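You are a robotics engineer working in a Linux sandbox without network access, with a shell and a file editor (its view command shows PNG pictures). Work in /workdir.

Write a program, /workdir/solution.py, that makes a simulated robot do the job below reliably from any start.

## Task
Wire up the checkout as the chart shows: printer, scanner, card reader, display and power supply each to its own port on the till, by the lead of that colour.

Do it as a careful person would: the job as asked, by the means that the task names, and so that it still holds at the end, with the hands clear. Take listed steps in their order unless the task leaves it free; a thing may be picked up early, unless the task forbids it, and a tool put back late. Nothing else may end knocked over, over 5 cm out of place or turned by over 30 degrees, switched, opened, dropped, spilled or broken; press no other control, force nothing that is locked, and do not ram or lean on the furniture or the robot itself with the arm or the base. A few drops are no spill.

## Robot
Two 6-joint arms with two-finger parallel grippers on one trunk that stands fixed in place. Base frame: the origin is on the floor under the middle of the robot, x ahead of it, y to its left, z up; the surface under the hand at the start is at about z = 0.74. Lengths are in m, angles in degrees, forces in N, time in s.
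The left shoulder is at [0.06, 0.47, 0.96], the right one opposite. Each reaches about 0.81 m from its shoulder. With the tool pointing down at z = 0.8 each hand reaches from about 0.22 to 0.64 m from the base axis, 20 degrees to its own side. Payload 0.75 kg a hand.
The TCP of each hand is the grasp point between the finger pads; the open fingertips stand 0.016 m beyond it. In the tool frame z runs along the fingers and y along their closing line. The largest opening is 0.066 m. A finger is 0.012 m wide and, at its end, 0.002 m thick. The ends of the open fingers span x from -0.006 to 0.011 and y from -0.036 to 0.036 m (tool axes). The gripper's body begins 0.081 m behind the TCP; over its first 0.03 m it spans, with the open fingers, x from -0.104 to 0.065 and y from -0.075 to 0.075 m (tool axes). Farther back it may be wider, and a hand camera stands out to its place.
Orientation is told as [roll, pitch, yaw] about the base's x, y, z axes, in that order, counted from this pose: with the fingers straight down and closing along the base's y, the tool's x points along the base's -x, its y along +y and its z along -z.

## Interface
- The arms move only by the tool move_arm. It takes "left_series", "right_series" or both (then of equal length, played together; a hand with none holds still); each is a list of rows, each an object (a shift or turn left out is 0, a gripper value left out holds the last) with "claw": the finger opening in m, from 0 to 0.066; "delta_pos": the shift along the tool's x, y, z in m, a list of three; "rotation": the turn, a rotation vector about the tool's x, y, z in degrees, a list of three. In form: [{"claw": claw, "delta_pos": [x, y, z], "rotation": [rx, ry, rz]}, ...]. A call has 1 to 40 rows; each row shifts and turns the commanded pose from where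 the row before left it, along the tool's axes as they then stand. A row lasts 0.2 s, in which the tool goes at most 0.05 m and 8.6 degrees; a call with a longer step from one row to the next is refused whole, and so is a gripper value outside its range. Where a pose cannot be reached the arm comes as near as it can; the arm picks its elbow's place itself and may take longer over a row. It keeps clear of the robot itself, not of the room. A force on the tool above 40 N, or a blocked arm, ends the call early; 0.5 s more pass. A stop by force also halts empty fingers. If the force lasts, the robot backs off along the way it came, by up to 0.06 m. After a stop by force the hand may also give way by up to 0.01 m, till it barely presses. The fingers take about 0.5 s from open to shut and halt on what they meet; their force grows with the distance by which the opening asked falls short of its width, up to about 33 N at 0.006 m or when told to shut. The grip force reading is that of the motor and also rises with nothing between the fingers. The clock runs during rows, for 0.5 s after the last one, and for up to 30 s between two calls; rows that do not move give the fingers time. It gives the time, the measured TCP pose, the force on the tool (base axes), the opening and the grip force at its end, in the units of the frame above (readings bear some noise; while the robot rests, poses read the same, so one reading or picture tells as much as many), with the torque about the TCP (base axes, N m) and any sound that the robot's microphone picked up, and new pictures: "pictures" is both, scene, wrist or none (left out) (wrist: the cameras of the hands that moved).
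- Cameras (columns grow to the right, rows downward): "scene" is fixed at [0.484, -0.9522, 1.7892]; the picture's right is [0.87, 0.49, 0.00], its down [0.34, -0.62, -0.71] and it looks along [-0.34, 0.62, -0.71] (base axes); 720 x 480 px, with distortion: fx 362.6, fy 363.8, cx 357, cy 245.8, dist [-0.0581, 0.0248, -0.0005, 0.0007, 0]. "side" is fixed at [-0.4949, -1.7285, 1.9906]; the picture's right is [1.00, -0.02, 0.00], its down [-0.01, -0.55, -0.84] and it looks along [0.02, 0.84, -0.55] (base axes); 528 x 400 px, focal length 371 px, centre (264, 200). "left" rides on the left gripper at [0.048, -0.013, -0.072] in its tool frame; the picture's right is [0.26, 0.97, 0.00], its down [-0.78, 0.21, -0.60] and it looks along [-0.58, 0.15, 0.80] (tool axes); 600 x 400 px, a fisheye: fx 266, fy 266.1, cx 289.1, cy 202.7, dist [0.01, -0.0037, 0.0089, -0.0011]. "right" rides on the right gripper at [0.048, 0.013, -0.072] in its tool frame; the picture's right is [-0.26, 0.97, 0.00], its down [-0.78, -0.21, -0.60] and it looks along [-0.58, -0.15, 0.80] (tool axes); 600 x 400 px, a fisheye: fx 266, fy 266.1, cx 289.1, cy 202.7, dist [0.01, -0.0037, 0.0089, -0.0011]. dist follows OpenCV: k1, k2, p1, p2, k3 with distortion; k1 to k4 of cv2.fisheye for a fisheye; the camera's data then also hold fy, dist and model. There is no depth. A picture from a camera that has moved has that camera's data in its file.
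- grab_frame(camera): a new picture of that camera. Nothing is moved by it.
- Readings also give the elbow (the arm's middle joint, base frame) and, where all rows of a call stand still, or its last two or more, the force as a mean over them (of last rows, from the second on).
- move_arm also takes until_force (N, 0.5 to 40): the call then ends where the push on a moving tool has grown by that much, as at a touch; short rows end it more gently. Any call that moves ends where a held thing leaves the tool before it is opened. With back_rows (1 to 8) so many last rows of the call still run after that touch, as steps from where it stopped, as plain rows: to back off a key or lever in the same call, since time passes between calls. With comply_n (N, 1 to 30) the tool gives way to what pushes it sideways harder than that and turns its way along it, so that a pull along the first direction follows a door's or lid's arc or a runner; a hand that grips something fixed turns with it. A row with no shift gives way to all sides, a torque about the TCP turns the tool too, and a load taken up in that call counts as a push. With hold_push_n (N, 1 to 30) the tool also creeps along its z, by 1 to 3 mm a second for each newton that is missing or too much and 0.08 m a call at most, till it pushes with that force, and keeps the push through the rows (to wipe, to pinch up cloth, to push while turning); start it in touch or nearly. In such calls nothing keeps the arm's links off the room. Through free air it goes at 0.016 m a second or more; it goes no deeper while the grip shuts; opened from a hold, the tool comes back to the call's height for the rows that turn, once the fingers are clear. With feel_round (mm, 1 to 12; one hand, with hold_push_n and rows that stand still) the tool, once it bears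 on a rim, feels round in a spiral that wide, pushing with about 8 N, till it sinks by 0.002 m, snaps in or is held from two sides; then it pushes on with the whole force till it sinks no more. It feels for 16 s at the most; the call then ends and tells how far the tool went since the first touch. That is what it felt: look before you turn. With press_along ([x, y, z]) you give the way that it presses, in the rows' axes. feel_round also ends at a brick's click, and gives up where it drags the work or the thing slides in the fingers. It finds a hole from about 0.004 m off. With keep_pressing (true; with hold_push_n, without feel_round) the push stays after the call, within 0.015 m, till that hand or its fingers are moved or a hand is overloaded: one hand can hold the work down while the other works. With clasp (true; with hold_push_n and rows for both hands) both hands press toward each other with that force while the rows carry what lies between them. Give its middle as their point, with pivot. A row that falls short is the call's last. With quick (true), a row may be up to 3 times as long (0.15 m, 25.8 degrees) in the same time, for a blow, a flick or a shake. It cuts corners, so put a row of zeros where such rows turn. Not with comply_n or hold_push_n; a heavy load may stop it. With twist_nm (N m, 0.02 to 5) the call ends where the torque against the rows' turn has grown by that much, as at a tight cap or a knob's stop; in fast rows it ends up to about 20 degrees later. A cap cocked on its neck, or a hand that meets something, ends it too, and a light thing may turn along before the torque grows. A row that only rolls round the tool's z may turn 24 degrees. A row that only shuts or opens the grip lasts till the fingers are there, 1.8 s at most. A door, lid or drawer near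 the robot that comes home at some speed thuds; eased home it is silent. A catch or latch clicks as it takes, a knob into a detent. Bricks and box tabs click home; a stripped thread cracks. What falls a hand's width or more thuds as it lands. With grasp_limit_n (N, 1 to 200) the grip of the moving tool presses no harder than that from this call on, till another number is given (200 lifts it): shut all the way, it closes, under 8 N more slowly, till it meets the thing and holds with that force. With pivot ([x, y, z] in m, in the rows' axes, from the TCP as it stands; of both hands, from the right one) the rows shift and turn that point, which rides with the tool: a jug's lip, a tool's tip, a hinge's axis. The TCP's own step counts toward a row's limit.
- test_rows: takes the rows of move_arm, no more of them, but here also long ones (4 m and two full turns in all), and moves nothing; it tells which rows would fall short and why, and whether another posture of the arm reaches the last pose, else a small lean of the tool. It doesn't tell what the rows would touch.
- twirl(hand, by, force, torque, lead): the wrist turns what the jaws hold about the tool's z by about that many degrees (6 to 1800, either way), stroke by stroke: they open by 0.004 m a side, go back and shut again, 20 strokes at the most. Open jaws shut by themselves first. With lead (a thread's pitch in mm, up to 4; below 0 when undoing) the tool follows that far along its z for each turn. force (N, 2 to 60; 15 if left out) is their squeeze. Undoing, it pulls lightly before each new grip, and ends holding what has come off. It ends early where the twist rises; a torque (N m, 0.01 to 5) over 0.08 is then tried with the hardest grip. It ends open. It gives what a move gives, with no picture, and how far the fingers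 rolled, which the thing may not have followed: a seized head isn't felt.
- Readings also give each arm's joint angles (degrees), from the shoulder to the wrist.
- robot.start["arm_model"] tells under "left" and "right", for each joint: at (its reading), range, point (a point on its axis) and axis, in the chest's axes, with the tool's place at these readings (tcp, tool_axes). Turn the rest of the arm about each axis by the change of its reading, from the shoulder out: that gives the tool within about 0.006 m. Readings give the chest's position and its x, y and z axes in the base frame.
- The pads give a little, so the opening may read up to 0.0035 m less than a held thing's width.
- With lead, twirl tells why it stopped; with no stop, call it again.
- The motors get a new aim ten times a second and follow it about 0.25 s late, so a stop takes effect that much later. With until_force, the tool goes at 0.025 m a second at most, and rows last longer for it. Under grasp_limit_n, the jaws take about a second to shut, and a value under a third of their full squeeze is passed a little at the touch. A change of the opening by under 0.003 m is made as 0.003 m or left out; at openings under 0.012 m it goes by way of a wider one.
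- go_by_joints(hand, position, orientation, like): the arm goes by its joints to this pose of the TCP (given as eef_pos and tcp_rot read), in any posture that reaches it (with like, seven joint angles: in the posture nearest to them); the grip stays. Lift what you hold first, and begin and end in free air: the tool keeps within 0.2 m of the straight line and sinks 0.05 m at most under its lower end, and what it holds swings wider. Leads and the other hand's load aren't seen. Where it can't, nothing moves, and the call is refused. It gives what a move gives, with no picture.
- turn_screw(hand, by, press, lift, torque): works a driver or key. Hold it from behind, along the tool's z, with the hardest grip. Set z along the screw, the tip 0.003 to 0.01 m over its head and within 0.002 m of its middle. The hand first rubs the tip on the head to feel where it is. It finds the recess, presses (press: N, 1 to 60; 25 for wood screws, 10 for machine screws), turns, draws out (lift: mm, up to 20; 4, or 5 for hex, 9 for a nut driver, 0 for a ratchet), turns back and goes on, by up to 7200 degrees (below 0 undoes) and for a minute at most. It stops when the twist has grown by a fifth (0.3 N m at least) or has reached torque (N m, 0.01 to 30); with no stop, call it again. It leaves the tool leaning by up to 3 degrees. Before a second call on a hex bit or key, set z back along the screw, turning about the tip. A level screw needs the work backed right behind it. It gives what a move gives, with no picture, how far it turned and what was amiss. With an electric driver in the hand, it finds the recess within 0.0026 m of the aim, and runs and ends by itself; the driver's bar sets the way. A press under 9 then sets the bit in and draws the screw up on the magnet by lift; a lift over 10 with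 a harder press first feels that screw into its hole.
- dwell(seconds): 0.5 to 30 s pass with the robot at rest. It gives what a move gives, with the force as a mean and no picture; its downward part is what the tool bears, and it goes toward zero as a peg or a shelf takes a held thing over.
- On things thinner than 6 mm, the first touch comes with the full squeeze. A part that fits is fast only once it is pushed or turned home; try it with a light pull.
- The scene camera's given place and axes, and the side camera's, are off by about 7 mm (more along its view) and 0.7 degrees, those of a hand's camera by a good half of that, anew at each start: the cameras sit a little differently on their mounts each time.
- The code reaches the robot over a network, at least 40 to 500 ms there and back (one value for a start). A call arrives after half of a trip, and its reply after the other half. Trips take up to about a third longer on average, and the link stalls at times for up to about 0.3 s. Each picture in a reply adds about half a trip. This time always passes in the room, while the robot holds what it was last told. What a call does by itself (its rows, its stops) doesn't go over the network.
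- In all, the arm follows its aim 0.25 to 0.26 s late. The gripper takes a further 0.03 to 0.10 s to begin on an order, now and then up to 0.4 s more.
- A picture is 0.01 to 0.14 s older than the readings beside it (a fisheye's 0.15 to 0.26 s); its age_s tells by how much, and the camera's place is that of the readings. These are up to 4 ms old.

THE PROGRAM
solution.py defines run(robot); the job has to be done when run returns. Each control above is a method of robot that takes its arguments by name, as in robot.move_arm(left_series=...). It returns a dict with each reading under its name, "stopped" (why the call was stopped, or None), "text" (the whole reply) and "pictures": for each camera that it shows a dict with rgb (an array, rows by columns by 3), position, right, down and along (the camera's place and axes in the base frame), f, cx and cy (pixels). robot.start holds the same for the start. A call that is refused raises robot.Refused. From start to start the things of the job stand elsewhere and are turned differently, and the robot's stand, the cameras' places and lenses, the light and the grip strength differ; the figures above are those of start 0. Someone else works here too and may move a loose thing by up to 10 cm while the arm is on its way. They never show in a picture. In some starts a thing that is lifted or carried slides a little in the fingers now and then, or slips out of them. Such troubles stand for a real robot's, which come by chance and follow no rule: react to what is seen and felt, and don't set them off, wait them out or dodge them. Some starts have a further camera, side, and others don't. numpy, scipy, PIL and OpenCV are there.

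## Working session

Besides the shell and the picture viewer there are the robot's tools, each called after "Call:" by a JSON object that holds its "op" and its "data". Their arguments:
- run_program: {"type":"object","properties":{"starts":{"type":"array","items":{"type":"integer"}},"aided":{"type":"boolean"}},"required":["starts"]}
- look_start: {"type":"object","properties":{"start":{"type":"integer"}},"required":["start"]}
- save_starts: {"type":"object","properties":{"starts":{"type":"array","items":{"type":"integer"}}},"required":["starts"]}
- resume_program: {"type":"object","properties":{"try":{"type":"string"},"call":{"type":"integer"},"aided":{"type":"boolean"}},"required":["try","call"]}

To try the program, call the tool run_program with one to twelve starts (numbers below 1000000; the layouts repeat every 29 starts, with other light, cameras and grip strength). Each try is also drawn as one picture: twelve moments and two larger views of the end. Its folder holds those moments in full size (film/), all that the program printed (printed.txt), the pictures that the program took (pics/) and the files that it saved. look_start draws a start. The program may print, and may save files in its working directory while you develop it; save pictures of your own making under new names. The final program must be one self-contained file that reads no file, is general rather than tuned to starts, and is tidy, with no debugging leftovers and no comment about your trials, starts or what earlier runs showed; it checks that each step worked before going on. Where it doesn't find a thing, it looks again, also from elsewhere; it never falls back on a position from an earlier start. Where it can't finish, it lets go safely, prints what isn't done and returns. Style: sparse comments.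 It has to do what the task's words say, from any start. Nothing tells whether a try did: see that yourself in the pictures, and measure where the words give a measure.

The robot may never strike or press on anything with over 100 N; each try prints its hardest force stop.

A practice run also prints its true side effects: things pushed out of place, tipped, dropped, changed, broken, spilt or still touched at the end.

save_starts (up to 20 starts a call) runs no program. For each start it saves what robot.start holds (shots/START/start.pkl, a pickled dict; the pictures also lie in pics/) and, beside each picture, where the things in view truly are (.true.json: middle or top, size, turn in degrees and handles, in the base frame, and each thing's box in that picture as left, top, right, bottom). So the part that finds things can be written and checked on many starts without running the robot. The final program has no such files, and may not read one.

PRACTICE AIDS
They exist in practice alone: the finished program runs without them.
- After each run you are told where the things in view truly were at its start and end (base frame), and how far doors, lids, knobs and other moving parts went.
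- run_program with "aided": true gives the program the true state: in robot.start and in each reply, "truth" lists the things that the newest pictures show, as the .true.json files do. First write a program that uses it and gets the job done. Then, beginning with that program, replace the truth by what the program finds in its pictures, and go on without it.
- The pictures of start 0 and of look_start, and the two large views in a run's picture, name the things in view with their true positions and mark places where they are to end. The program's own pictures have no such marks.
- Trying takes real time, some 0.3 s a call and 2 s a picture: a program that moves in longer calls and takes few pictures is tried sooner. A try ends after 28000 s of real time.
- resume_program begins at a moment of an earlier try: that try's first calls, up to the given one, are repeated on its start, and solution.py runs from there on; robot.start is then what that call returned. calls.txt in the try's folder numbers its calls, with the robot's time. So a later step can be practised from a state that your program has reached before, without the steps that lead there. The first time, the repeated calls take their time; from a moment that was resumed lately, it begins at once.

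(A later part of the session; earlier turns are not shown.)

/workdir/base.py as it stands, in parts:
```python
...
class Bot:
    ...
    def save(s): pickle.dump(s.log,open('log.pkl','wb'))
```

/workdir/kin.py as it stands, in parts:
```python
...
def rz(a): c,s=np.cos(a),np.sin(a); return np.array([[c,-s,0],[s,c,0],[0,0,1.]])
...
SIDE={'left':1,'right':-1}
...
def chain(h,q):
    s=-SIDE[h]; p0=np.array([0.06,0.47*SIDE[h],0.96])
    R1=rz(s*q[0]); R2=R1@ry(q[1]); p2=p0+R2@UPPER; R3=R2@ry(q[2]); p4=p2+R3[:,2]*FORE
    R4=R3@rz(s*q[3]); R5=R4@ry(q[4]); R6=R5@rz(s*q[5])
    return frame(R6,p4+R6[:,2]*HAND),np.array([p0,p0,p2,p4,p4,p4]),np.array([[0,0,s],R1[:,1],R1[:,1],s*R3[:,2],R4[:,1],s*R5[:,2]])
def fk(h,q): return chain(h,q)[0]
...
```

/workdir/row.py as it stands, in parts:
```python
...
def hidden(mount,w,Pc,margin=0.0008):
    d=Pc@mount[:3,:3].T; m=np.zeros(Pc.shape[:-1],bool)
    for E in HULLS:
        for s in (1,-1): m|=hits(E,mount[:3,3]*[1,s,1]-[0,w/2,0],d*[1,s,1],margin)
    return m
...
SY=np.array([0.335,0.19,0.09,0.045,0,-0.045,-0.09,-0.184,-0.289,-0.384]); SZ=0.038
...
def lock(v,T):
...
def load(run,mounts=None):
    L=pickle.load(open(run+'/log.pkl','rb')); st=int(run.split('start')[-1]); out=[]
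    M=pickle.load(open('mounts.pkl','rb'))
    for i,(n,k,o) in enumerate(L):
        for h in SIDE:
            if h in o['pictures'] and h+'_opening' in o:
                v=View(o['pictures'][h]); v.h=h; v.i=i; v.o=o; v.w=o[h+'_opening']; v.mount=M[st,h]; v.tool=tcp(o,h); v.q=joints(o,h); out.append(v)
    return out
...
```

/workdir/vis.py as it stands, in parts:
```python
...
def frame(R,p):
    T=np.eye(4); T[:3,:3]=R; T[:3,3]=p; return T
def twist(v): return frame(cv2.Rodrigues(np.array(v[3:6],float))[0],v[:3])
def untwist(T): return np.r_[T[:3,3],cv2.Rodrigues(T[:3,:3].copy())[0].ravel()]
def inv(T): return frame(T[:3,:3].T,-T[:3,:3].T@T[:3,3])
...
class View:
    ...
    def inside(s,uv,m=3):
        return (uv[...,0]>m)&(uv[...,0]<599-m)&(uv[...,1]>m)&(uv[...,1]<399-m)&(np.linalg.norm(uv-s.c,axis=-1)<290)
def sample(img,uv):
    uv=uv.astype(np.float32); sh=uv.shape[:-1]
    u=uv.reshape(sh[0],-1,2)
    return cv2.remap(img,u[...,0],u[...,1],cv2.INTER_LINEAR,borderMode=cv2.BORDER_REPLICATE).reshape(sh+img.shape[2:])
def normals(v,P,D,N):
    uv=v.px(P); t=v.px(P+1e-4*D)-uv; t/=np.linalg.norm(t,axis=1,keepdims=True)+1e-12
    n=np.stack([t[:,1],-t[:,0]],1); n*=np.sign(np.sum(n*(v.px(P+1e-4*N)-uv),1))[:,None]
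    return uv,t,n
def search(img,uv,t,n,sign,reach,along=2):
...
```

View /workdir/v/a.png

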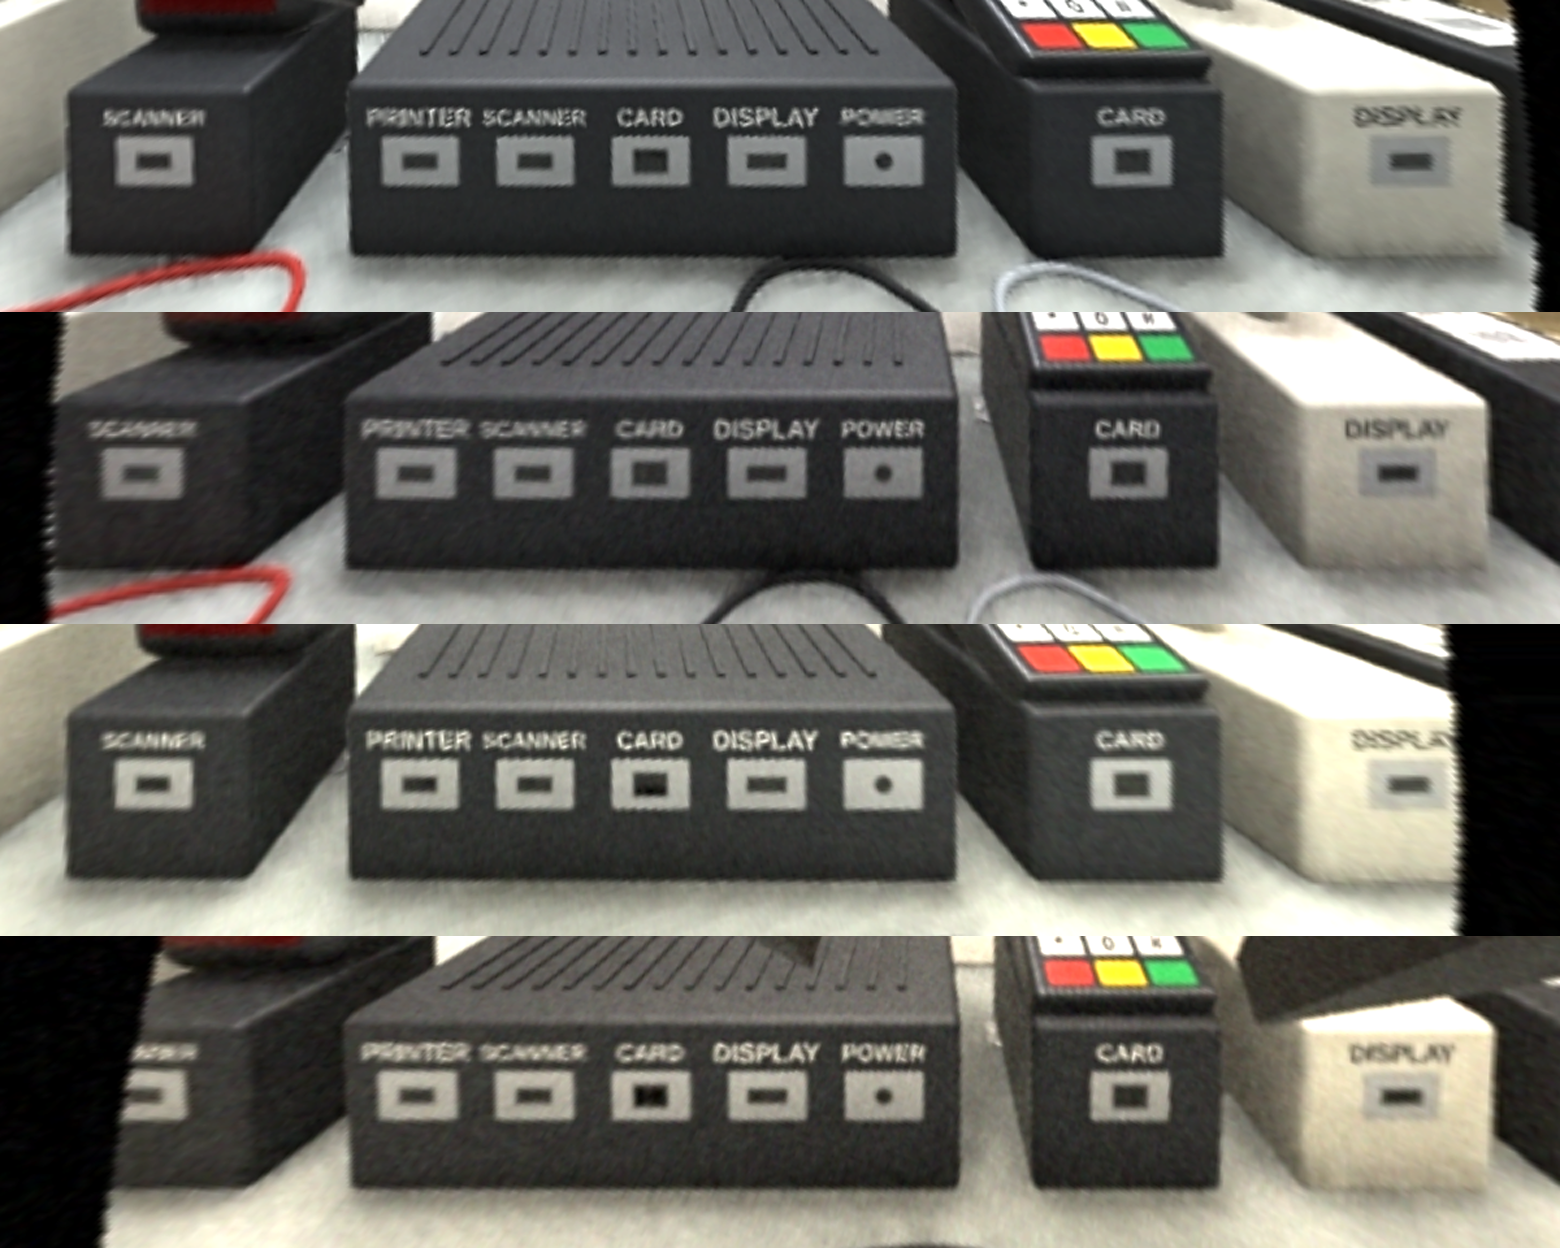

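View /workdir/v/b.png

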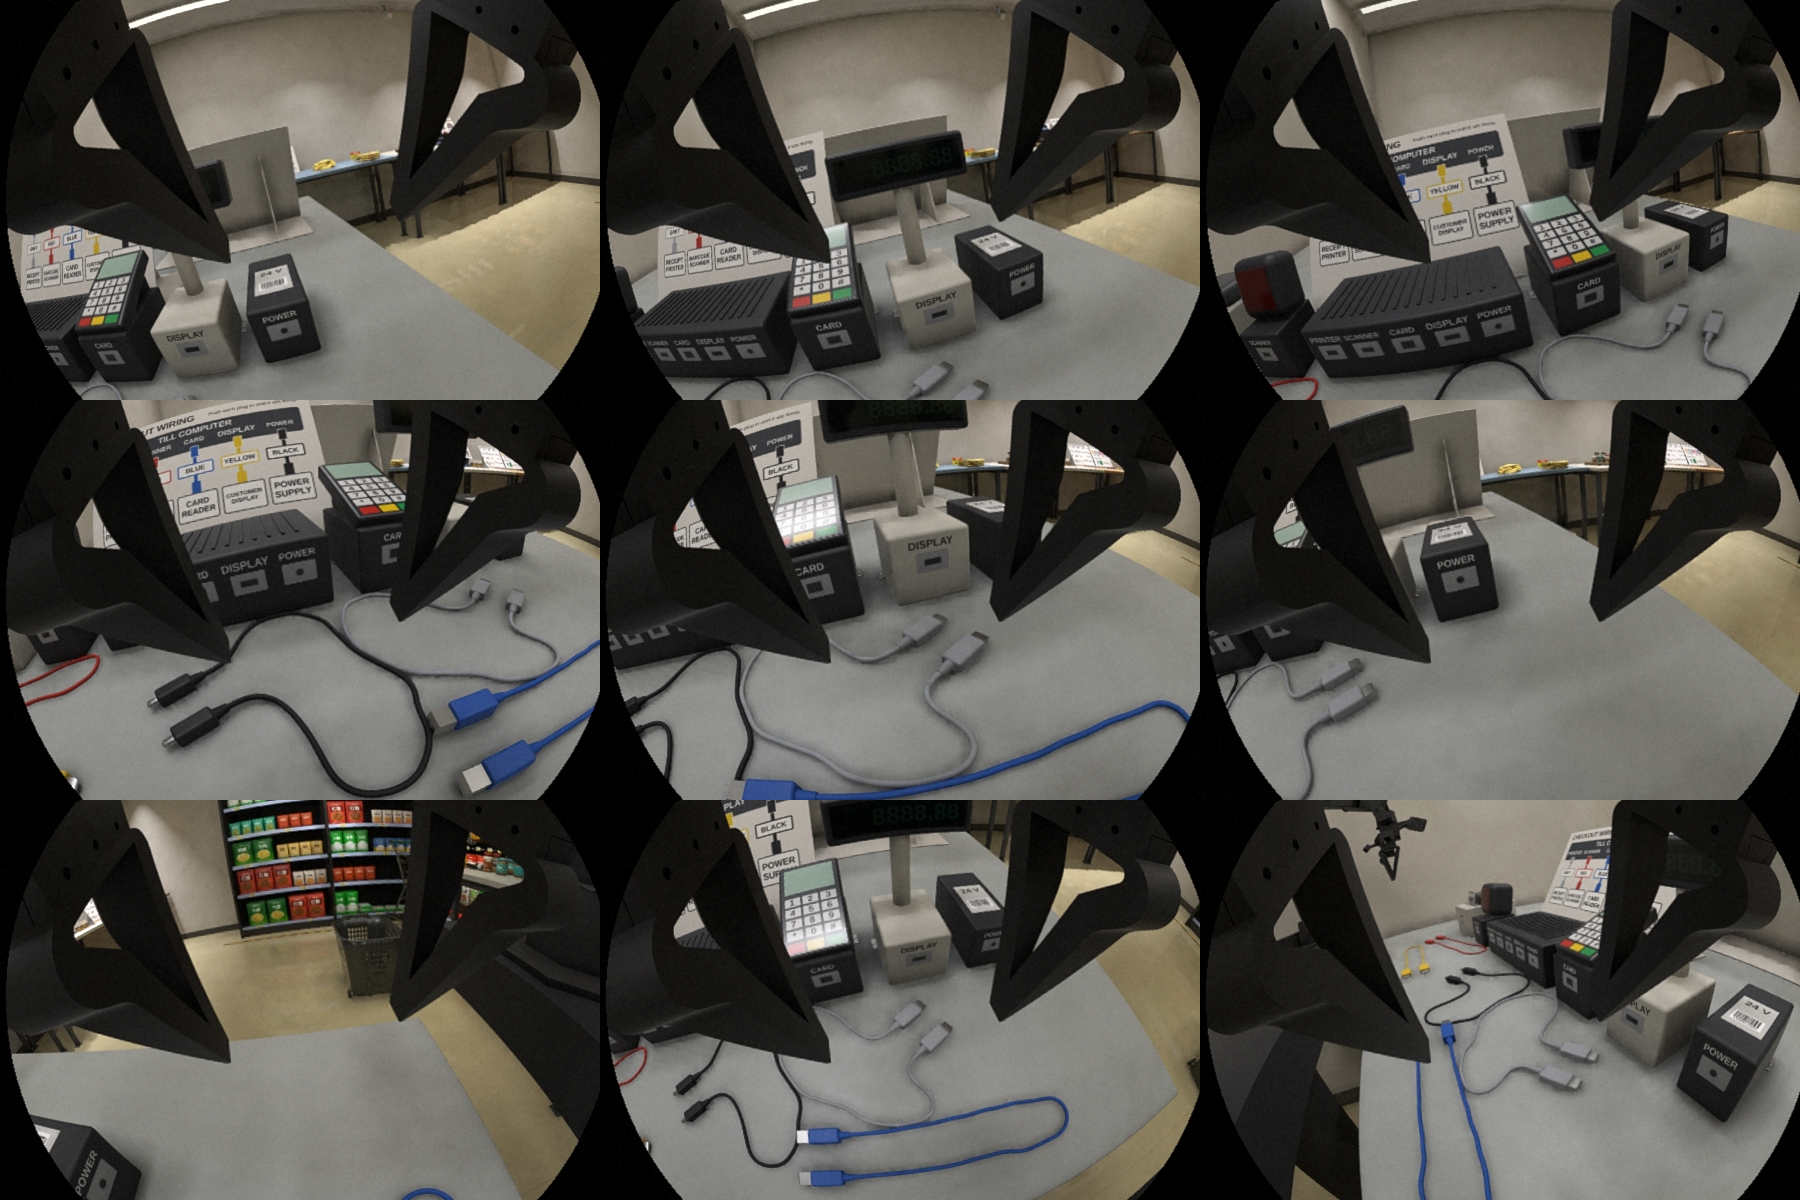

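```bash
cd /workdir; cat > ba.py <<'E'
from row import *
import sys
np.set_printoptions(precision=2,suppress=True,linewidth=200)
KIND=[0,0,0,0,1,2,3,1,2,3]; DEV=[0,1,2,2,2,2,2,3,4,5]; PALE=[0,8]
HW=np.array([56,33,118,35,36,28.]); DS=[0,1,4,7,8,9]
# shape: dev x(6), dev y(6), z, pitch, plate a,b, holes 4x2, foot dx, bleed
S0=np.r_[np.zeros(6),SY[DS]*1000,38,45,15,10, 6.2,2.5, 6,4.2, 7.2,2.5, 3.2,3.2, 0,0]
def model(S):
    P=[];D=[];N=[];G=[];K=[]
    for k in range(10):
        d=DEV[k]; c=np.array([S[d],S[6+d]+(S[13]*(4-k) if d==2 else 0),S[12]])
        for (a,b),sg,gr in ((S[14:16],1 if k in PALE else -1,0),(S[16+2*KIND[k]:18+2*KIND[k]],1,1)):
            if gr and KIND[k]==3:
                for t in np.arange(8)*np.pi/4:
                    n=np.array([0,np.cos(t),np.sin(t)]); P.append(c+n*[0,a,b]); N.append(n); D.append(np.cross([1,0,0],n)); G.append(1); K.append((k,1))
                continue
            for s in (1,-1):
                for u in ((-.75,-.38,0,.38,.75),(-.45,0,.45))[gr]: P.append(c+[0,u*a,s*b]); N.append([0,0,s]); D.append([0,1,0]); G.append(sg); K.append((k,gr))
                for u in ((-.6,0,.6),(0,))[gr]: P.append(c+[0,s*a,u*b]); N.append([0,s,0]); D.append([0,0,1]); G.append(sg); K.append((k,gr))
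    for d in (1,2,3,5):
        for y in np.linspace(-HW[d]+6,HW[d]-6,int(HW[d]/5)):
            P.append([S[d]+S[24],S[6+d]+y,0]); N.append([0,0,-1]); D.append([0,1,0]); G.append(1); K.append((DS[d],2))
    return np.array(P)/1000,np.array(D,float),np.array(N,float),np.array(G),np.array(K)
def measure(v,T,M,reach):
    P,D,N,G,K=M; Ti=inv(T); Pc=app(Ti,P); uv,t,n=normals(v,Pc,D@Ti[:3,:3].T,N@Ti[:3,:3].T)
    sc=np.abs(np.sum((v.px(Pc+0.001*N@Ti[:3,:3].T)-uv)*n,1))
    ok=v.inside(uv,6)&~hidden(v.mount,v.w,Pc,0.0015)&(sc>np.where(K[:,1]==1,0.8,0.5))
    d,g,_=search(v.gray,uv,t,n,G,reach,1)
    return uv+d[:,None]*n,n,ok&(g>3),ok
def resid(v,T,M,m,bleed=0):
    return (np.sum((v.px(app(inv(T),M[0]))-m[0])*m[1],1)-bleed*M[3])[m[2]]
SC=np.array([1e-3]*3+[np.pi/180]*3)
def jac(f,n,e=1e-3):
    r=f(np.zeros(n)); return r,np.stack([(f(e*np.eye(n)[i])-r)/e for i in range(n)],1)
def track(v,T,M,reaches,bleed=0):
    for reach in reaches:
        m=measure(v,T,M,reach)
        if m[2].sum()<20: return None
        for it in range(4):
            r,J=jac(lambda x:resid(v,T@twist(x*SC),M,m,bleed),6); fs=max(reach/8,0.25); w=1/(fs**2+r**2)
            H=J.T@(J*w[:,None]); T=T@twist(-np.linalg.solve(H+np.diag([.02]*3+[.2]*3),J.T@(w*r))*SC)
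    return T,H,(np.abs(r)<0.5).sum(),m[3].sum()
if __name__=='__main__':
    S=S0.copy(); M=model(S); V=[]
    for st in range(29,41):
        vs=load(f'runs/005_start{st}')
        for a,rest in ((7,(6,5,8,9,10,13)),(21,(20,19,22,23,24,27))):
            v0=[v for v in vs if v.i==a][0]; v0.T=track(v0,lock(v0,v0.tool@v0.mount)[0],M,(4,3,2))[0]; v0.st=st; V.append(v0)
            prev=v0
            for i in rest:
                v=[v for v in vs if v.i==i][0]; v.st=st
                if i in (8,22): prev=v0
                T=prev.T@inv(prev.tool@prev.mount)@v.tool@v.mount; best=None
                for dy in (0,-4,4,-8,8):
                  for dz in (0,-4,4):
                    r=track(v,frame(np.eye(3),[0,dy/1000,dz/1000])@T,M,(6,4,3))
                    if r and (best is None or r[2]>best[2]): best=r
                    if best and best[2]>0.8*best[3]: break
                  if best and best[2]>0.8*best[3]: break
                if best and best[2]>0.5*best[3]: v.T=best[0]; V.append(v); prev=v
                print(st,i,best and best[2:],end='; ')
        print()
    for v in V: v.o={k:x for k,x in v.o.items() if k!='pictures'}
    pickle.dump(V,open('ba_views.pkl','wb'))
E
time python ba.py
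```

```text
29 6 (np.int64(128), np.int64(150)); 29 5 (np.int64(28), np.int64(71)); 29 8 (np.int64(108), np.int64(131)); 29 9 (np.int64(29), np.int64(63)); 29 10 None; 29 13 (np.int64(16), np.int64(60)); 29 20 (np.int64(127), np.int64(133)); 29 19 (np.int64(67), np.int64(69)); 29 22 (np.int64(74), np.int64(86)); 29 23 (np.int64(55), np.int64(61)); 29 24 (np.int64(41), np.int64(43)); 29 27 (np.int64(38), np.int64(44)); 
30 6 (np.int64(123), np.int64(140)); 30 5 (np.int64(27), np.int64(68)); 30 8 (np.int64(105), np.int64(112)); 30 9 (np.int64(27), np.int64(31)); 30 10 None; 30 13 (np.int64(26), np.int64(31)); 30 20 (np.int64(44), np.int64(126)); 30 19 (np.int64(20), np.int64(63)); 30 22 (np.int64(82), np.int64(86)); 30 23 (np.int64(20), np.int64(48)); 30 24 None; 30 27 (np.int64(20), np.int64(53)); 
31 6 (np.int64(115), np.int64(131)); 31 5 (np.int64(44), np.int64(54)); 31 8 (np.int64(108), np.int64(113)); 31 9 (np.int64(35), np.int64(43)); 31 10 (np.int64(23), np.int64(24)); 31 13 (np.int64(29), np.int64(36)); 31 20 (np.int64(140), np.int64(142)); 31 19 (np.int64(75), np.int64(76)); 31 22 (np.int64(84), np.int64(85)); 31 23 (np.int64(49), np.int64(54)); 31 24 (np.int64(29), np.int64(29)); 31 27 (np.int64(34), np.int64(41)); 
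32 6 (np.int64(145), np.int64(174)); 32 5 (np.int64(97), np.int64(107)); 32 8 (np.int64(102), np.int64(107)); 32 9 (np.int64(71), np.int64(87)); 32 10 (np.int64(51), np.int64(56)); 32 13 (np.int64(57), np.int64(66)); 32 20 (np.int64(105), np.int64(108)); 32 19 (np.int64(43), np.int64(43)); 32 22 (np.int64(62), np.int64(66)); 32 23 (np.int64(49), np.int64(52)); 32 24 None; 32 27 (np.int64(29), np.int64(34)); 
33 6 (np.int64(132), np.int64(150)); 33 5 (np.int64(63), np.int64(66)); 33 8 (np.int64(99), np.int64(108)); 33 9 (np.int64(32), np.int64(39)); 33 10 (np.int64(27), np.int64(31)); 33 13 (np.int64(29), np.int64(33)); 33 20 (np.int64(26), np.int64(126)); 33 19 (np.int64(20), np.int64(71)); 33 22 (np.int64(34), np.int64(93)); 33 23 (np.int64(15), np.int64(72)); 33 24 None; 33 27 (np.int64(18), np.int64(65)); 
34 6 (np.int64(106), np.int64(124)); 34 5 (np.int64(48), np.int64(50)); 34 8 (np.int64(77), np.int64(89)); 34 9 (np.int64(50), np.int64(53)); 34 10 (np.int64(40), np.int64(43)); 34 13 (np.int64(22), np.int64(25)); 34 20 (np.int64(162), np.int64(167)); 34 19 (np.int64(86), np.int64(88)); 34 22 (np.int64(107), np.int64(109)); 34 23 (np.int64(43), np.int64(45)); 34 24 (np.int64(51), np.int64(53)); 34 27 (np.int64(34), np.int64(39)); 
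35 6 (np.int64(107), np.int64(124)); 35 5 (np.int64(16), np.int64(45)); 35 8 (np.int64(97), np.int64(112)); 35 9 (np.int64(41), np.int64(45)); 35 10 (np.int64(31), np.int64(35)); 35 13 (np.int64(23), np.int64(32)); 35 20 (np.int64(161), np.int64(164)); 35 19 (np.int64(102), np.int64(103)); 35 22 (np.int64(104), np.int64(121)); 35 23 (np.int64(39), np.int64(44)); 35 24 (np.int64(71), np.int64(76)); 35 27 (np.int64(29), np.int64(34)); 
36 6 (np.int64(119), np.int64(138)); 36 5 (np.int64(42), np.int64(59)); 36 8 (np.int64(90), np.int64(107)); 36 9 None; 36 10 None; 36 13 None; 36 20 (np.int64(141), np.int64(144)); 36 19 (np.int64(78), np.int64(80)); 36 22 (np.int64(91), np.int64(92)); 36 23 (np.int64(49), np.int64(57)); 36 24 (np.int64(34), np.int64(36)); 36 27 (np.int64(17), np.int64(39)); 
37 6 (np.int64(63), np.int64(172)); 37 5 (np.int64(17), np.int64(92)); 37 8 (np.int64(108), np.int64(109)); 37 9 (np.int64(51), np.int64(58)); 37 10 (np.int64(23), np.int64(24)); 37 13 None; 37 20 (np.int64(17), np.int64(118)); 37 19 None; 37 22 (np.int64(82), np.int64(93)); 37 23 (np.int64(10), np.int64(80)); 37 24 None; 37 27 None; 
38 6 (np.int64(143), np.int64(169)); 38 5 (np.int64(80), np.int64(97)); 38 8 (np.int64(100), np.int64(107)); 38 9 (np.int64(58), np.int64(75)); 38 10 (np.int64(29), np.int64(33)); 38 13 (np.int64(44), np.int64(54)); 38 20 (np.int64(19), np.int64(100)); 38 19 (np.int64(13), np.int64(64)); 38 22 (np.int64(84), np.int64(87)); 38 23 (np.int64(16), np.int64(36)); 38 24 None; 38 27 None; 
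39 6 (np.int64(48), np.int64(146)); 39 5 (np.int64(18), np.int64(77)); 39 8 (np.int64(108), np.int64(119)); 39 9 (np.int64(16), np.int64(57)); 39 10 None; 39 13 (np.int64(13), np.int64(45)); 39 20 (np.int64(50), np.int64(135)); 39 19 (np.int64(28), np.int64(68)); 39 22 (np.int64(80), np.int64(82)); 39 23 (np.int64(36), np.int64(39)); 39 24 (np.int64(30), np.int64(30)); 39 27 None; 
40 6 (np.int64(118), np.int64(135)); 40 5 (np.int64(36), np.int64(76)); 40 8 (np.int64(95), np.int64(100)); 40 9 (np.int64(36), np.int64(36)); 40 10 (np.int64(32), np.int64(56)); 40 13 None; 40 20 (np.int64(95), np.int64(204)); 40 19 (np.int64(31), np.int64(103)); 40 22 (np.int64(91), np.int64(102)); 40 23 (np.int64(18), np.int64(71)); 40 24 (np.int64(18), np.int64(73)); 40 27 (np.int64(13), np.int64(38)); /workdir/row.py:40: RankWarning: Polyfit may be poorly conditioned
  y,z=yz[list(tri)].T; ln=np.polyfit(y,z,1)

real	0m14.995s
user	0m13.762s
sys	0m1.103s
```

```bash
cd /workdir; cat > ba2.py <<'E'
from ba import *
import warnings; warnings.simplefilter('ignore')
def coarse(v,T,M,span):
    P,D,N,G,K=M; Pc=app(inv(T),P); ok=v.inside(v.px(Pc),6)&~hidden(v.mount,v.w,Pc,0.0015)
    if ok.sum()<20: return T
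    g=np.stack(np.meshgrid(*[np.arange(-s,s+.1,st) for s,st in zip(span,(3,1.5,1.5))]),-1).reshape(-1,1,3)/1000
    Ti=inv(T); a,b=[sample(v.gray,v.px(app(Ti,P[ok]+s*0.0013*N[ok]-g))) for s in (1,-1)]
    sc=np.tanh((a-b)*G[ok]/(0.15*(a+b)+2)).sum(1)
    return frame(np.eye(3),g[sc.argmax(),0])@T
def collect(S,starts,run='005'):
    M=model(S); V=[]
    for st in starts:
        vs=load(f'runs/{run}_start{st}'); line=''
        for a,rest in ((7,(6,5,8,9,10,13)),(21,(20,19,22,23,24,27))):
            v0=[v for v in vs if v.i==a][0]; v0.T=track(v0,lock(v0,v0.tool@v0.mount)[0],M,(4,3,2))[0]; v0.st=st; V.append(v0)
            prev=v0
            for i in rest:
                v=[v for v in vs if v.i==i][0]; v.st=st
                if i in (8,22): prev=v0
                Tr=v.tool@v.mount; Pr=prev.tool@prev.mount
                T=frame(prev.T[:3,:3]@Pr[:3,:3].T@Tr[:3,:3],prev.T[:3,3]+Tr[:3,3]-Pr[:3,3])
                best=track(v,coarse(v,T,M,(12,18,15)),M,(5,3,3,2),S[25])
                if best and best[2]>0.5*best[3]: v.T=best[0]; V.append(v); prev=v
                line+=f'{i}:{best[2]}/{best[3]} ' if best else f'{i}:- '
        print(st,line)
    return V
def adjust(V,S,its=4,free=None):
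    for it in range(its):
        M=model(S); n=len(S); Ms=[model(S+1e-2*np.eye(n)[i]) for i in range(n)]; A=np.eye(n)*0.05; b=np.zeros(n); tot=[]
        for v in V:
            q=track(v,v.T,M,(3,),S[25])
            if q is None: continue
            v.T=q[0]; m=measure(v,v.T,M,3)
            r,J=jac(lambda x:resid(v,v.T@twist(x*SC),M,m,S[25]),6)
            Js=np.stack([(resid(v,v.T,Ms[i],m,S[25]+1e-2*(i==25))-r)/1e-2 for i in range(n)],1); w=1/(0.3**2+r**2)
            H=np.linalg.inv(J.T@(J*w[:,None])+1e-3*np.eye(6)); C=Js.T@(J*w[:,None])
            A+=Js.T@(Js*w[:,None])-C@H@C.T; b+=Js.T@(w*r)-C@H@J.T@(w*r); tot.append(r)
        for i in (2,8,12,13): A[i,i]+=1e9
        S=S-np.linalg.solve(A,b)
    print(np.median(np.abs(np.concatenate(tot))).round(3),S)
    return S
if __name__=='__main__':
    S=S0.copy()
    for k in range(2):
        V=collect(S,range(29,41)); S=adjust(V,S,6)
    for st in range(29,41): adjust([v for v in V if v.st==st],S,3)
    np.save('rowS.npy',S)
    for v in V: v.o={k:x for k,x in v.o.items() if k!='pictures'}
    pickle.dump(V,open('ba_views.pkl','wb'))
E
time python ba2.py
```

```text
29 6:127/150 5:73/81 8:102/131 9:38/63 10:42/47 13:30/39 20:128/133 19:67/69 22:76/86 23:53/60 24:39/42 27:40/44 
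30 6:118/141 5:62/67 8:104/112 9:26/34 10:20/24 13:26/31 20:114/121 19:61/62 22:83/86 23:55/58 24:36/38 27:38/44 
31 6:112/134 5:52/56 8:106/113 9:24/38 10:23/24 13:30/36 20:139/142 19:75/76 22:84/85 23:45/54 24:29/29 27:39/42 
32 6:152/173 5:98/107 8:101/107 9:71/87 10:49/55 13:56/66 20:106/108 19:43/43 22:62/65 23:49/52 24:- 27:33/34 
33 6:128/152 5:61/66 8:94/108 9:23/35 10:27/31 13:29/33 20:125/128 19:35/63 22:92/95 23:69/70 24:52/55 27:- 
34 6:107/124 5:47/50 8:65/89 9:45/53 10:37/43 13:22/29 20:161/167 19:86/88 22:107/109 23:40/45 24:48/53 27:35/39 
35 6:109/124 5:44/50 8:95/112 9:39/45 10:30/35 13:24/26 20:161/164 19:102/103 22:101/122 23:39/44 24:68/75 27:32/34 
36 6:118/138 5:57/61 8:91/107 9:25/36 10:20/24 13:28/36 20:141/144 19:78/80 22:90/92 23:50/57 24:34/36 27:39/46 
37 6:129/148 5:87/88 8:108/109 9:50/58 10:23/24 13:18/36 20:147/150 19:82/83 22:83/93 23:45/54 24:28/29 27:34/40 
38 6:144/169 5:89/100 8:97/107 9:56/74 10:27/31 13:43/54 20:131/135 19:61/61 22:83/88 23:22/27 24:27/29 27:34/38 
39 6:136/156 5:58/66 8:103/119 9:34/49 10:33/53 13:26/31 20:115/118 19:61/62 22:78/82 23:34/39 24:29/30 27:43/47 
40 6:119/136 5:58/61 8:93/101 9:34/36 10:45/50 13:21/23 20:160/167 19:95/96 22:82/102 23:59/71 24:82/93 27:32/34 
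0.072 [  -0.12   -0.03    0.     -0.02   -0.13   -0.07  344.89  194.92   -0.   -184.96 -289.73 -384.48   38.     45.     15.07    9.59    6.76    2.87    6.62    4.49    7.63    2.87    3.08    3.03
    0.55    0.06]
29 6:155/158 5:84/85 8:128/130 9:61/65 10:50/50 13:51/51 20:135/138 19:72/73 22:82/86 23:57/59 24:42/43 27:48/50 
30 6:148/148 5:68/68 8:112/112 9:31/31 10:25/25 13:32/32 20:125/125 19:63/63 22:87/87 23:58/58 24:37/38 27:40/44 
31 6:134/134 5:60/60 8:113/113 9:39/39 10:24/24 13:44/44 20:145/145 19:76/76 22:85/85 23:54/54 24:29/29 27:50/51 
32 6:170/170 5:107/107 8:107/108 9:88/88 10:56/57 13:67/67 20:110/110 19:44/44 22:66/66 23:52/52 24:- 27:36/36 
33 6:157/157 5:68/68 8:108/108 9:36/36 10:30/30 13:39/39 20:131/131 19:35/67 22:96/96 23:70/70 24:55/55 27:22/71 
34 6:124/124 5:52/52 8:89/89 9:51/51 10:42/42 13:29/30 20:167/167 19:93/93 22:109/109 23:45/45 24:53/53 27:41/44 
35 6:128/128 5:51/51 8:116/116 9:46/46 10:35/35 13:33/33 20:167/167 19:107/107 22:119/119 23:44/44 24:74/74 27:34/34 
36 6:142/142 5:63/63 8:107/107 9:36/36 10:24/24 13:36/36 20:148/148 19:81/81 22:91/91 23:57/57 24:35/36 27:44/46 
37 6:148/148 5:91/91 8:109/109 9:58/58 10:24/24 13:39/39 20:154/154 19:84/84 22:93/93 23:54/54 24:29/29 27:44/46 
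38 6:174/174 5:103/103 8:107/107 9:75/75 10:31/31 13:63/63 20:139/139 19:63/63 22:86/86 23:27/27 24:28/28 27:23/41 
39 6:158/158 5:70/70 8:119/119 9:46/46 10:63/63 13:38/39 20:121/121 19:62/62 22:81/81 23:39/39 24:30/30 27:50/52 
40 6:137/137 5:65/65 8:101/101 9:36/36 10:51/51 13:24/24 20:170/170 19:100/100 22:102/102 23:70/70 24:94/94 27:42/42 
0.07 [  -0.19   -0.05    0.     -0.02   -0.12   -0.06  344.31  194.85   -0.   -184.97 -289.77 -384.54   38.     45.     15.08    9.59    6.75    2.86    6.62    4.49    7.63    2.86    3.08    3.02
    0.59    0.05]
0.059 [  -0.09   -0.02    0.     -0.02   -0.1    -0.04  344.66  194.95   -0.   -184.96 -289.56 -384.16   38.     45.     15.06    9.54    6.78    2.89    6.63    4.46    7.63    2.86    3.11    3.04
    0.79    0.01]
0.077 [  -0.1     0.01    0.     -0.08   -0.19   -0.05  344.34  194.87   -0.   -184.83 -289.26 -383.6    38.     45.     15.08    9.62    6.84    2.87    6.6     4.47    7.65    2.84    2.96    2.95
    0.43    0.09]
0.064 [  -0.22   -0.05    0.     -0.01   -0.1    -0.06  344.41  194.94   -0.   -184.92 -289.47 -383.95   38.     45.     15.07    9.6     6.7     2.85    6.59    4.49    7.63    2.87    3.06    3.02
    0.52    0.08]
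0.076 [  -0.12   -0.04    0.     -0.04   -0.1    -0.09  344.36  194.74   -0.   -185.2  -290.26 -385.56   38.     45.     15.13    9.66    6.64    2.77    6.57    4.46    7.64    2.86    3.15    3.07
    0.36    0.07]
0.062 [  -0.11    0.      0.     -0.02    0.      0.01  344.52  194.9    -0.   -184.98 -289.95 -384.85   38.     45.     15.08    9.61    6.74    2.86    6.6     4.5     7.57    2.83    3.01    2.99
    0.52    0.04]
0.064 [  -0.17   -0.01    0.     -0.07   -0.27   -0.29  344.38  194.81   -0.   -184.94 -289.82 -384.54   38.     45.     15.09    9.6     6.75    2.88    6.55    4.47    7.58    2.78    2.95    2.96
    0.62    0.07]
0.057 [  -0.18   -0.1     0.     -0.01   -0.12   -0.05  344.1   194.79   -0.   -184.96 -289.79 -384.58   38.     45.     15.04    9.53    6.74    2.85    6.65    4.51    7.61    2.86    3.13    3.01
    0.64    0.03]
0.077 [  -0.05   -0.02    0.     -0.     -0.13   -0.04  344.73  195.07   -0.   -184.94 -289.69 -384.39   38.     45.     15.1     9.64    6.78    2.89    6.61    4.49    7.67    2.83    3.09    3.01
    0.45    0.04]
0.075 [  -0.3    -0.1     0.     -0.     -0.24   -0.04  344.1   194.81   -0.   -185.06 -290.05 -385.05   38.     45.     15.1     9.64    6.73    2.78    6.68    4.47    7.67    2.91    3.09    3.1
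    0.44    0.1 ]
0.073 [  -0.27   -0.06    0.     -0.06   -0.14   -0.12  343.83  194.78   -0.   -184.9  -289.65 -384.29   38.     45.     15.05    9.59    6.82    2.87    6.72    4.57    7.67    2.93    3.16    3.11
    0.41    0.08]
0.051 [  -0.23   -0.04    0.      0.     -0.09   -0.06  344.44  194.89   -0.   -184.91 -289.68 -384.38   38.     45.     15.08    9.58    6.84    2.94    6.64    4.52    7.65    2.87    3.07    3.02
    0.66    0.04]
0.056 [  -0.25   -0.03    0.      0.02   -0.01    0.07  344.08  194.77   -0.   -185.1  -290.01 -384.86   38.     45.     15.05    9.53    6.72    2.76    6.64    4.5     7.63    2.91    3.06    3.08
    0.56    0.02]
real	0m55.031s
user	0m50.960s
sys	0m2.814s
```

```bash
cd /workdir; cat > arm1.py <<'E'
from ba2 import *
V=pickle.load(open('ba_views.pkl','rb')); S=np.load('rowS.npy'); S[:6]=0; S[6:12]=[345,195,0,-185,-290,-385]; M=model(S)
out=[]
for v in V:
    q=track(v,v.T,M,(3,2),S[25])
    if q and q[2]>0.85*q[3]: out.append(dict(st=v.st,h=v.h,i=v.i,T=q[0],H=q[1],q=v.q,tool=v.tool,mount=v.mount,n=q[2],o=v.o))
pickle.dump(out,open('poses.pkl','wb'))
for d in out:
    if d['st'] in (29,34):
        C=np.linalg.inv(d['H']); Tt=d['T']@inv(d['mount'])
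        print(d['st'],d['i'],d['n'],'sd',np.sqrt(np.diag(C)),'dp',(d['tool'][:3,3]-Tt[:3,3])*1000,'rot',np.degrees(Rot.from_matrix(Tt[:3,:3]@d['tool'][:3,:3].T).as_rotvec()),np.degrees(d['q']).round())
E
python arm1.py
```

```text
29 7 194 sd [0.33 0.48 0.29 0.12 0.06 0.03] dp [504.91  46.06 743.76] rot [-4.03  1.53 -0.31] [ 68.  24.  95. -54.  55.  98.]
29 6 155 sd [0.35 0.55 0.31 0.13 0.06 0.03] dp [507.43  45.62 745.54] rot [-4.03  1.44  0.02] [ 56.   2. 129. -65.  40. 105.]
29 5 84 sd [0.71 0.77 0.64 0.19 0.13 0.07] dp [506.29  46.37 744.22] rot [-4.59  0.49 -0.1 ] [ 28. -17. 150. -75.  20.  95.]
29 8 128 sd [0.81 0.81 0.17 0.19 0.19 0.04] dp [502.9   47.87 742.44] rot [-4.42 -0.18  0.81] [ 64.  37.  83. -29.  53.  81.]
29 9 61 sd [1.38 1.11 0.34 0.27 0.34 0.04] dp [504.06  47.42 743.46] rot [-4.48 -0.62  1.25] [ 52.  17. 121. -38.  33.  83.]
29 10 50 sd [3.2  4.56 1.12 1.11 0.82 0.15] dp [501.87  47.49 742.66] rot [-4.31 -1.77  1.62] [ 28.   3. 143. -44.  16.  68.]
29 13 51 sd [2.59 1.28 0.66 0.24 0.51 0.08] dp [496.98  46.77 740.89] rot [-3.54 -1.4   2.47] [ 43.  12. 101.   0.  68.  43.]
29 21 183 sd [0.33 0.49 0.3  0.12 0.06 0.03] dp [493.84  43.08 743.61] rot [ 0.53  0.97 -0.61] [ 67.  24.  95. -53.  54.  98.]
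29 20 135 sd [0.37 0.57 0.35 0.14 0.06 0.04] dp [495.31  43.37 743.9 ] rot [ 0.73  0.82 -0.74] [ 56.   2. 128. -64.  40. 103.]
29 19 72 sd [0.76 0.81 1.05 0.24 0.16 0.09] dp [495.96  41.83 743.79] rot [ 1.1   0.45 -0.75] [ 29. -16. 149. -73.  20.  94.]
29 22 83 sd [0.96 0.88 0.23 0.21 0.23 0.04] dp [494.47  42.77 743.94] rot [ 0.68  0.15 -0.67] [ 64.  37.  83. -29.  52.  80.]
29 23 57 sd [1.68 1.49 0.34 0.37 0.41 0.05] dp [494.79  42.14 743.54] rot [ 0.83  0.1  -1.06] [ 51.  17. 120. -38.  33.  82.]
29 24 42 sd [2.17 2.58 1.14 0.61 0.53 0.1 ] dp [496.6   40.89 744.87] rot [ 0.87 -0.87 -1.37] [ 27.   2. 143. -42.  16.  66.]
29 27 49 sd [1.83 1.26 0.36 0.24 0.34 0.06] dp [493.74  39.47 741.52] rot [ 0.97  0.69 -0.86] [ 43.  12. 101.  -0.  68.  44.]
34 7 191 sd [0.33 0.46 0.3  0.11 0.06 0.04] dp [492.97 -16.63 746.41] rot [-0.21  0.78  0.98] [ 67.  25.  94. -53.  54.  98.]
34 6 124 sd [0.39 0.61 0.36 0.14 0.07 0.04] dp [495.63 -17.1  745.6 ] rot [-0.48  0.77  1.28] [ 55.   2. 129. -64.  40. 104.]
34 5 52 sd [1.73 1.04 1.99 0.32 0.38 0.19] dp [496.24 -15.08 745.33] rot [-1.52  0.68  1.19] [ 28. -17. 149. -72.  20.  92.]
34 8 89 sd [1.56 1.06 0.32 0.25 0.38 0.05] dp [492.79 -14.69 746.26] rot [-0.1   0.05  1.66] [ 64.  38.  82. -29.  53.  81.]
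34 9 51 sd [0.5  2.18 1.12 0.52 0.17 0.09] dp [496.43 -16.15 745.58] rot [-0.56 -0.71  1.7 ] [ 51.  17. 120. -37.  32.  82.]
34 10 42 sd [3.01 3.41 1.28 0.81 0.73 0.14] dp [496.9  -13.76 744.32] rot [-0.97 -0.53  2.02] [ 28.   3. 143. -43.  16.  68.]
34 13 28 sd [4.53 2.96 1.05 0.57 0.82 0.14] dp [492.8  -11.01 741.18] rot [-0.63  1.17  1.57] [ 43.  12. 101.   0.  68.  43.]
34 21 188 sd [0.3  0.48 0.31 0.12 0.05 0.03] dp [498.84 -14.47 741.01] rot [0.48 0.46 1.49] [ 68.  24.  95. -54.  54.  98.]
34 20 167 sd [0.34 0.52 0.3  0.12 0.05 0.03] dp [499.38 -15.09 741.61] rot [0.45 0.45 1.58] [ 56.   2. 128. -65.  40. 105.]
34 19 92 sd [0.64 0.66 0.6  0.17 0.11 0.07] dp [497.67 -14.24 740.39] rot [0.47 0.08 1.44] [ 28. -16. 149. -73.  20.  93.]
34 22 109 sd [1.17 0.81 0.24 0.19 0.28 0.04] dp [499.41 -13.87 741.5 ] rot [ 1.07 -0.63  1.44] [ 64.  38.  82. -29.  52.  80.]
34 23 45 sd [3.25 1.9  0.92 0.45 0.8  0.06] dp [496.13 -17.76 741.75] rot [ 0.58 -0.15  0.46] [ 52.  18. 120. -38.  33.  83.]
34 24 53 sd [2.2  1.58 0.28 0.39 0.53 0.09] dp [496.39 -14.72 741.91] rot [ 0.82 -0.97  1.33] [ 28.   3. 142. -43.  17.  68.]
34 27 41 sd [1.66 1.37 0.37 0.27 0.31 0.06] dp [494.01 -14.63 740.55] rot [ 1.07 -0.56  1.05] [ 43.  12. 101.   0.  68.  43.]
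```

```bash
cd /workdir; cat > arm2.py <<'E'
from kin import *
from scipy.optimize import least_squares
np.set_printoptions(precision=2,suppress=True,linewidth=220)
D=pickle.load(open('poses.pkl','rb')); SC=np.array([1e-3]*3+[np.pi/180]*3)
def grav(h,q):
    T,p,a=chain(h,q); ms=[(0.8,(p[1]+p[2])/2+(p[2]-p[1])*.2,2),(0.3,p[2]+(p[3]-p[2])*.35,3),(0.4,p[2]+(p[3]-p[2])*.8,4),(0.1,p[3]+T[:3,2]*.04,5),(0.55,p[3]+T[:3,2]*.1-T[:3,0]*.015,6)]
    return np.array([sum(np.cross(c-p[j],[0,0,-9.81*m])@a[j] for m,c,n in ms if j<n) for j in range(6)])
for d in D:
    d['g']=grav(d['h'],d['q']); C=np.linalg.inv(d['H'])*0.5+np.diag([.15]*3+[.04]*3)**2; d['L']=np.linalg.cholesky(np.linalg.inv(C)).T
def fit(ds,use,verbose=False):
    pri=dict(off=[1.5]*6,flex=[.3,.3,.5,2,2,2],mount=[.5,.5,.8,.15,.15,.1],base=[2,2,2,.3,.3,.3],tool=[2,2,2,2,2,2],scale=[1.5]*6)
    sp=np.r_[50,100,.3,2,np.tile(np.concatenate([pri[u] for u in use]),2)]; n=6*len(use)
    def f(x):
        R=frame(rz(x[3]*SC[3]),x[:3]/1000+[.5,0,.74]); out=[]
        for d in ds:
            y=x[4:4+n] if d['h']=='left' else x[4+n:]; p={u:y[6*i:6*i+6] for i,u in enumerate(use)}; z=np.zeros(6)
            dq=np.radians(p.get('off',z)+p.get('flex',z)*d['g']+p.get('scale',z)*d['q']*.3); sh=frame(np.eye(3),[0.06,0.47*SIDE[d['h']],0.96])
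            T=sh@twist(p.get('base',z)*SC)@inv(sh)@fk(d['h'],d['q']+dq)@inv(fk(d['h'],d['q']))@d['tool']@twist(p.get('tool',z)*SC)@d['mount']@twist(p.get('mount',z)*SC)
            out.append(d['L']@(untwist(inv(d['T'])@inv(R)@T)/SC))
        return np.r_[np.concatenate(out),x/sp]
    r=least_squares(f,np.zeros(len(sp)),x_scale=sp,method='lm')
    if verbose: print(ds[0]['st'],r.x[:4],r.x[4:4+n],r.x[4+n:],np.mean(r.fun[:6*len(ds)]**2).round(2))
    return np.mean(r.fun[:6*len(ds)]**2)
if __name__=='__main__':
  print(D[0]['g'],D[2]['g'],D[6]['g'])
  for use in (['off'],['off','mount'],['off','flex','mount'],['off','base','mount'],['off','tool'],['off','scale','mount']):
    print(use,np.array([fit([d for d in D if d['st']==st],use) for st in range(29,35)]))
  for st in range(29,41): fit([d for d in D if d['st']==st],['off','flex','mount'],True)
E
time python arm2.py
```

```text
[ 0.    6.29  2.94  0.38 -0.06  0.  ] [ 0.    2.19  2.73  0.16 -0.03  0.  ] [ 0.    5.25  2.96  0.05  0.05 -0.  ]
['off'] [ 3.65  8.35  3.07  5.25 14.53  6.98]
['off', 'mount'] [2.1  2.75 2.16 2.92 3.4  3.14]
['off', 'flex', 'mount'] [1.91 2.3  2.05 2.58 2.61 2.59]
['off', 'base', 'mount'] [1.28 1.39 1.73 2.32 2.13 1.91]
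['off', 'tool'] [2.07 2.44 2.16 2.85 2.85 2.96]
['off', 'scale', 'mount'] [1.76 2.25 1.85 2.56 2.18 2.2 ]
29 [ 0.16 33.95  1.02 -0.71] [ 0.25 -0.13  0.33  1.52 -3.38  1.47  0.   -0.03 -0.02 -0.29 -0.49  0.33  0.62 -0.25  1.99 -0.12 -0.2  -0.1 ] [-1.05 -0.27  0.5   1.26 -0.54  0.05  0.   -0.    0.03 -0.17  0.27  0.02 -0.46  0.47  1.34 -0.22  0.05  0.04] 1.91
30 [-4.81 40.43  0.81  0.16] [-1.1  -0.68  0.87  3.55 -0.76 -0.91  0.    0.04  0.03 -0.37  0.42  0.11  1.37  0.74  1.26 -0.45 -0.26 -0.14] [-0.22  0.11 -0.25  1.56 -0.09  2.6   0.   -0.04 -0.04  0.51 -0.2   0.21 -1.41  0.4   2.5   0.27 -0.03  0.06] 2.3
31 [-4.77 43.97  0.72  0.67] [-0.95  0.2  -0.04  0.98  1.54 -0.58  0.   -0.02 -0.01 -0.06 -0.34  0.01  0.56  0.08  1.43 -0.05 -0.25 -0.1 ] [ 1.2   0.35 -0.37 -1.28 -1.58  0.51  0.   -0.03  0.01  0.43  0.32  0.17 -0.64 -0.34  1.44 -0.13  0.08  0.05] 2.05
32 [-5.61 85.64  0.47 -0.64] [ 0.98  0.33 -0.08 -1.55 -1.28  1.06  0.    0.01  0.06 -0.23  0.34 -0.11  0.   -0.08  1.05 -0.48 -0.14 -0.06] [-1.02  0.04  0.09  1.11  1.37 -0.99  0.   -0.01  0.11 -0.51  1.13  0.18  0.09  0.2   1.33 -0.32  0.15  0.04] 2.58
33 [-1.29 46.48  0.95  0.58] [-1.07 -0.15  0.17  1.46  0.26 -2.72  0.    0.01  0.01  0.16 -0.11  0.07  2.76  0.33  2.36 -0.31 -0.19 -0.16] [-2.49 -1.05 -0.43  9.93 -2.25 -1.56  0.   -0.06  0.52 -0.    0.92  0.09 -2.52  0.83  5.12  0.01  0.23  0.18] 2.61
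34 [-4.05 -6.19  0.53  0.48] [-1.04 -0.54  1.05  1.7  -0.74  0.25  0.    0.04  0.04 -1.01  0.03  0.16  0.36  0.14  0.32 -0.73 -0.01 -0.03] [ 0.5   0.32 -0.32  0.21 -1.24 -1.03  0.   -0.03  0.03  0.62  0.45  0.36 -0.29  0.25  1.4  -0.07  0.13  0.05] 2.59
35 [-1.96 -5.84  0.86  0.47] [-0.04  0.41 -0.42 -1.95  0.69  0.5   0.   -0.04  0.11  0.13 -0.07 -0.15  0.   -0.48  1.63 -0.11 -0.21 -0.07] [ 0.39  0.34 -0.18  0.55 -1.98 -1.85  0.   -0.03  0.07 -0.07  0.3   0.1   0.13  0.26  2.12 -0.39  0.08  0.01] 2.49
36 [-8.55 41.43  0.52  0.5 ] [-0.65 -0.06  0.48  0.9   1.55 -3.13  0.    0.01 -0.01 -0.56 -0.02  0.18 -0.24  0.31  1.54 -0.25 -0.17 -0.03] [ 1.08  0.19  0.07 -2.   -0.93  0.04  0.    0.03  0.05 -0.27  0.46  0.1   0.23  0.45  0.45 -0.46  0.04  0.  ] 2.18
37 [-4.3  34.11  0.19 -0.71] [ 1.89  0.57 -0.32 -3.92 -1.86  1.81  0.   -0.01  0.04 -0.24 -0.02  0.18 -0.93 -0.5   0.6  -0.33 -0.21 -0.04] [ 0.15  0.37  0.09 -2.64  0.37 -4.49  0.    0.05  0.09 -0.74  0.37 -0.    0.83 -0.08 -1.22 -0.72 -0.01 -0.06] 2.62
38 [-2.21 88.77  0.63  0.02] [-0.53 -0.12  0.36  1.52 -1.27 -3.02  0.   -0.    0.03 -0.09 -0.11  0.16  0.28 -0.1   1.27 -0.27 -0.18 -0.06] [ 0.94  0.58 -0.24 -2.81 -1.11 -3.85  0.   -0.01  0.    0.19 -0.34  0.   -0.26  0.1   0.93 -0.32 -0.05 -0.03] 1.51
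39 [-1.59 33.88  1.03 -0.65] [-0.44 -0.07  0.3   3.6  -2.55  2.03  0.   -0.01 -0.    0.   -0.63  0.15  1.47  0.35  2.26 -0.38 -0.22 -0.14] [-1.15 -0.14  0.19  1.66  0.77  1.67  0.   -0.01 -0.03  0.35  0.01  0.1  -1.4   0.28  2.63 -0.22  0.09  0.09] 1.76
40 [ 5.17 -9.69  0.95  0.29] [-0.74 -0.26  0.39  1.98 -2.63 -1.9   0.    0.01  0.   -0.01  0.01  0.23  0.66 -0.36  2.2  -0.53  0.   -0.02] [ 0.22  0.69 -0.6  -0.53 -2.98  3.76  0.   -0.02  0.11  0.4   0.05 -0.05 -0.57  0.17  1.79 -0.68  0.23  0.12] 2.61
real	0m42.570s
user	0m41.936s
sys	0m0.092s
```

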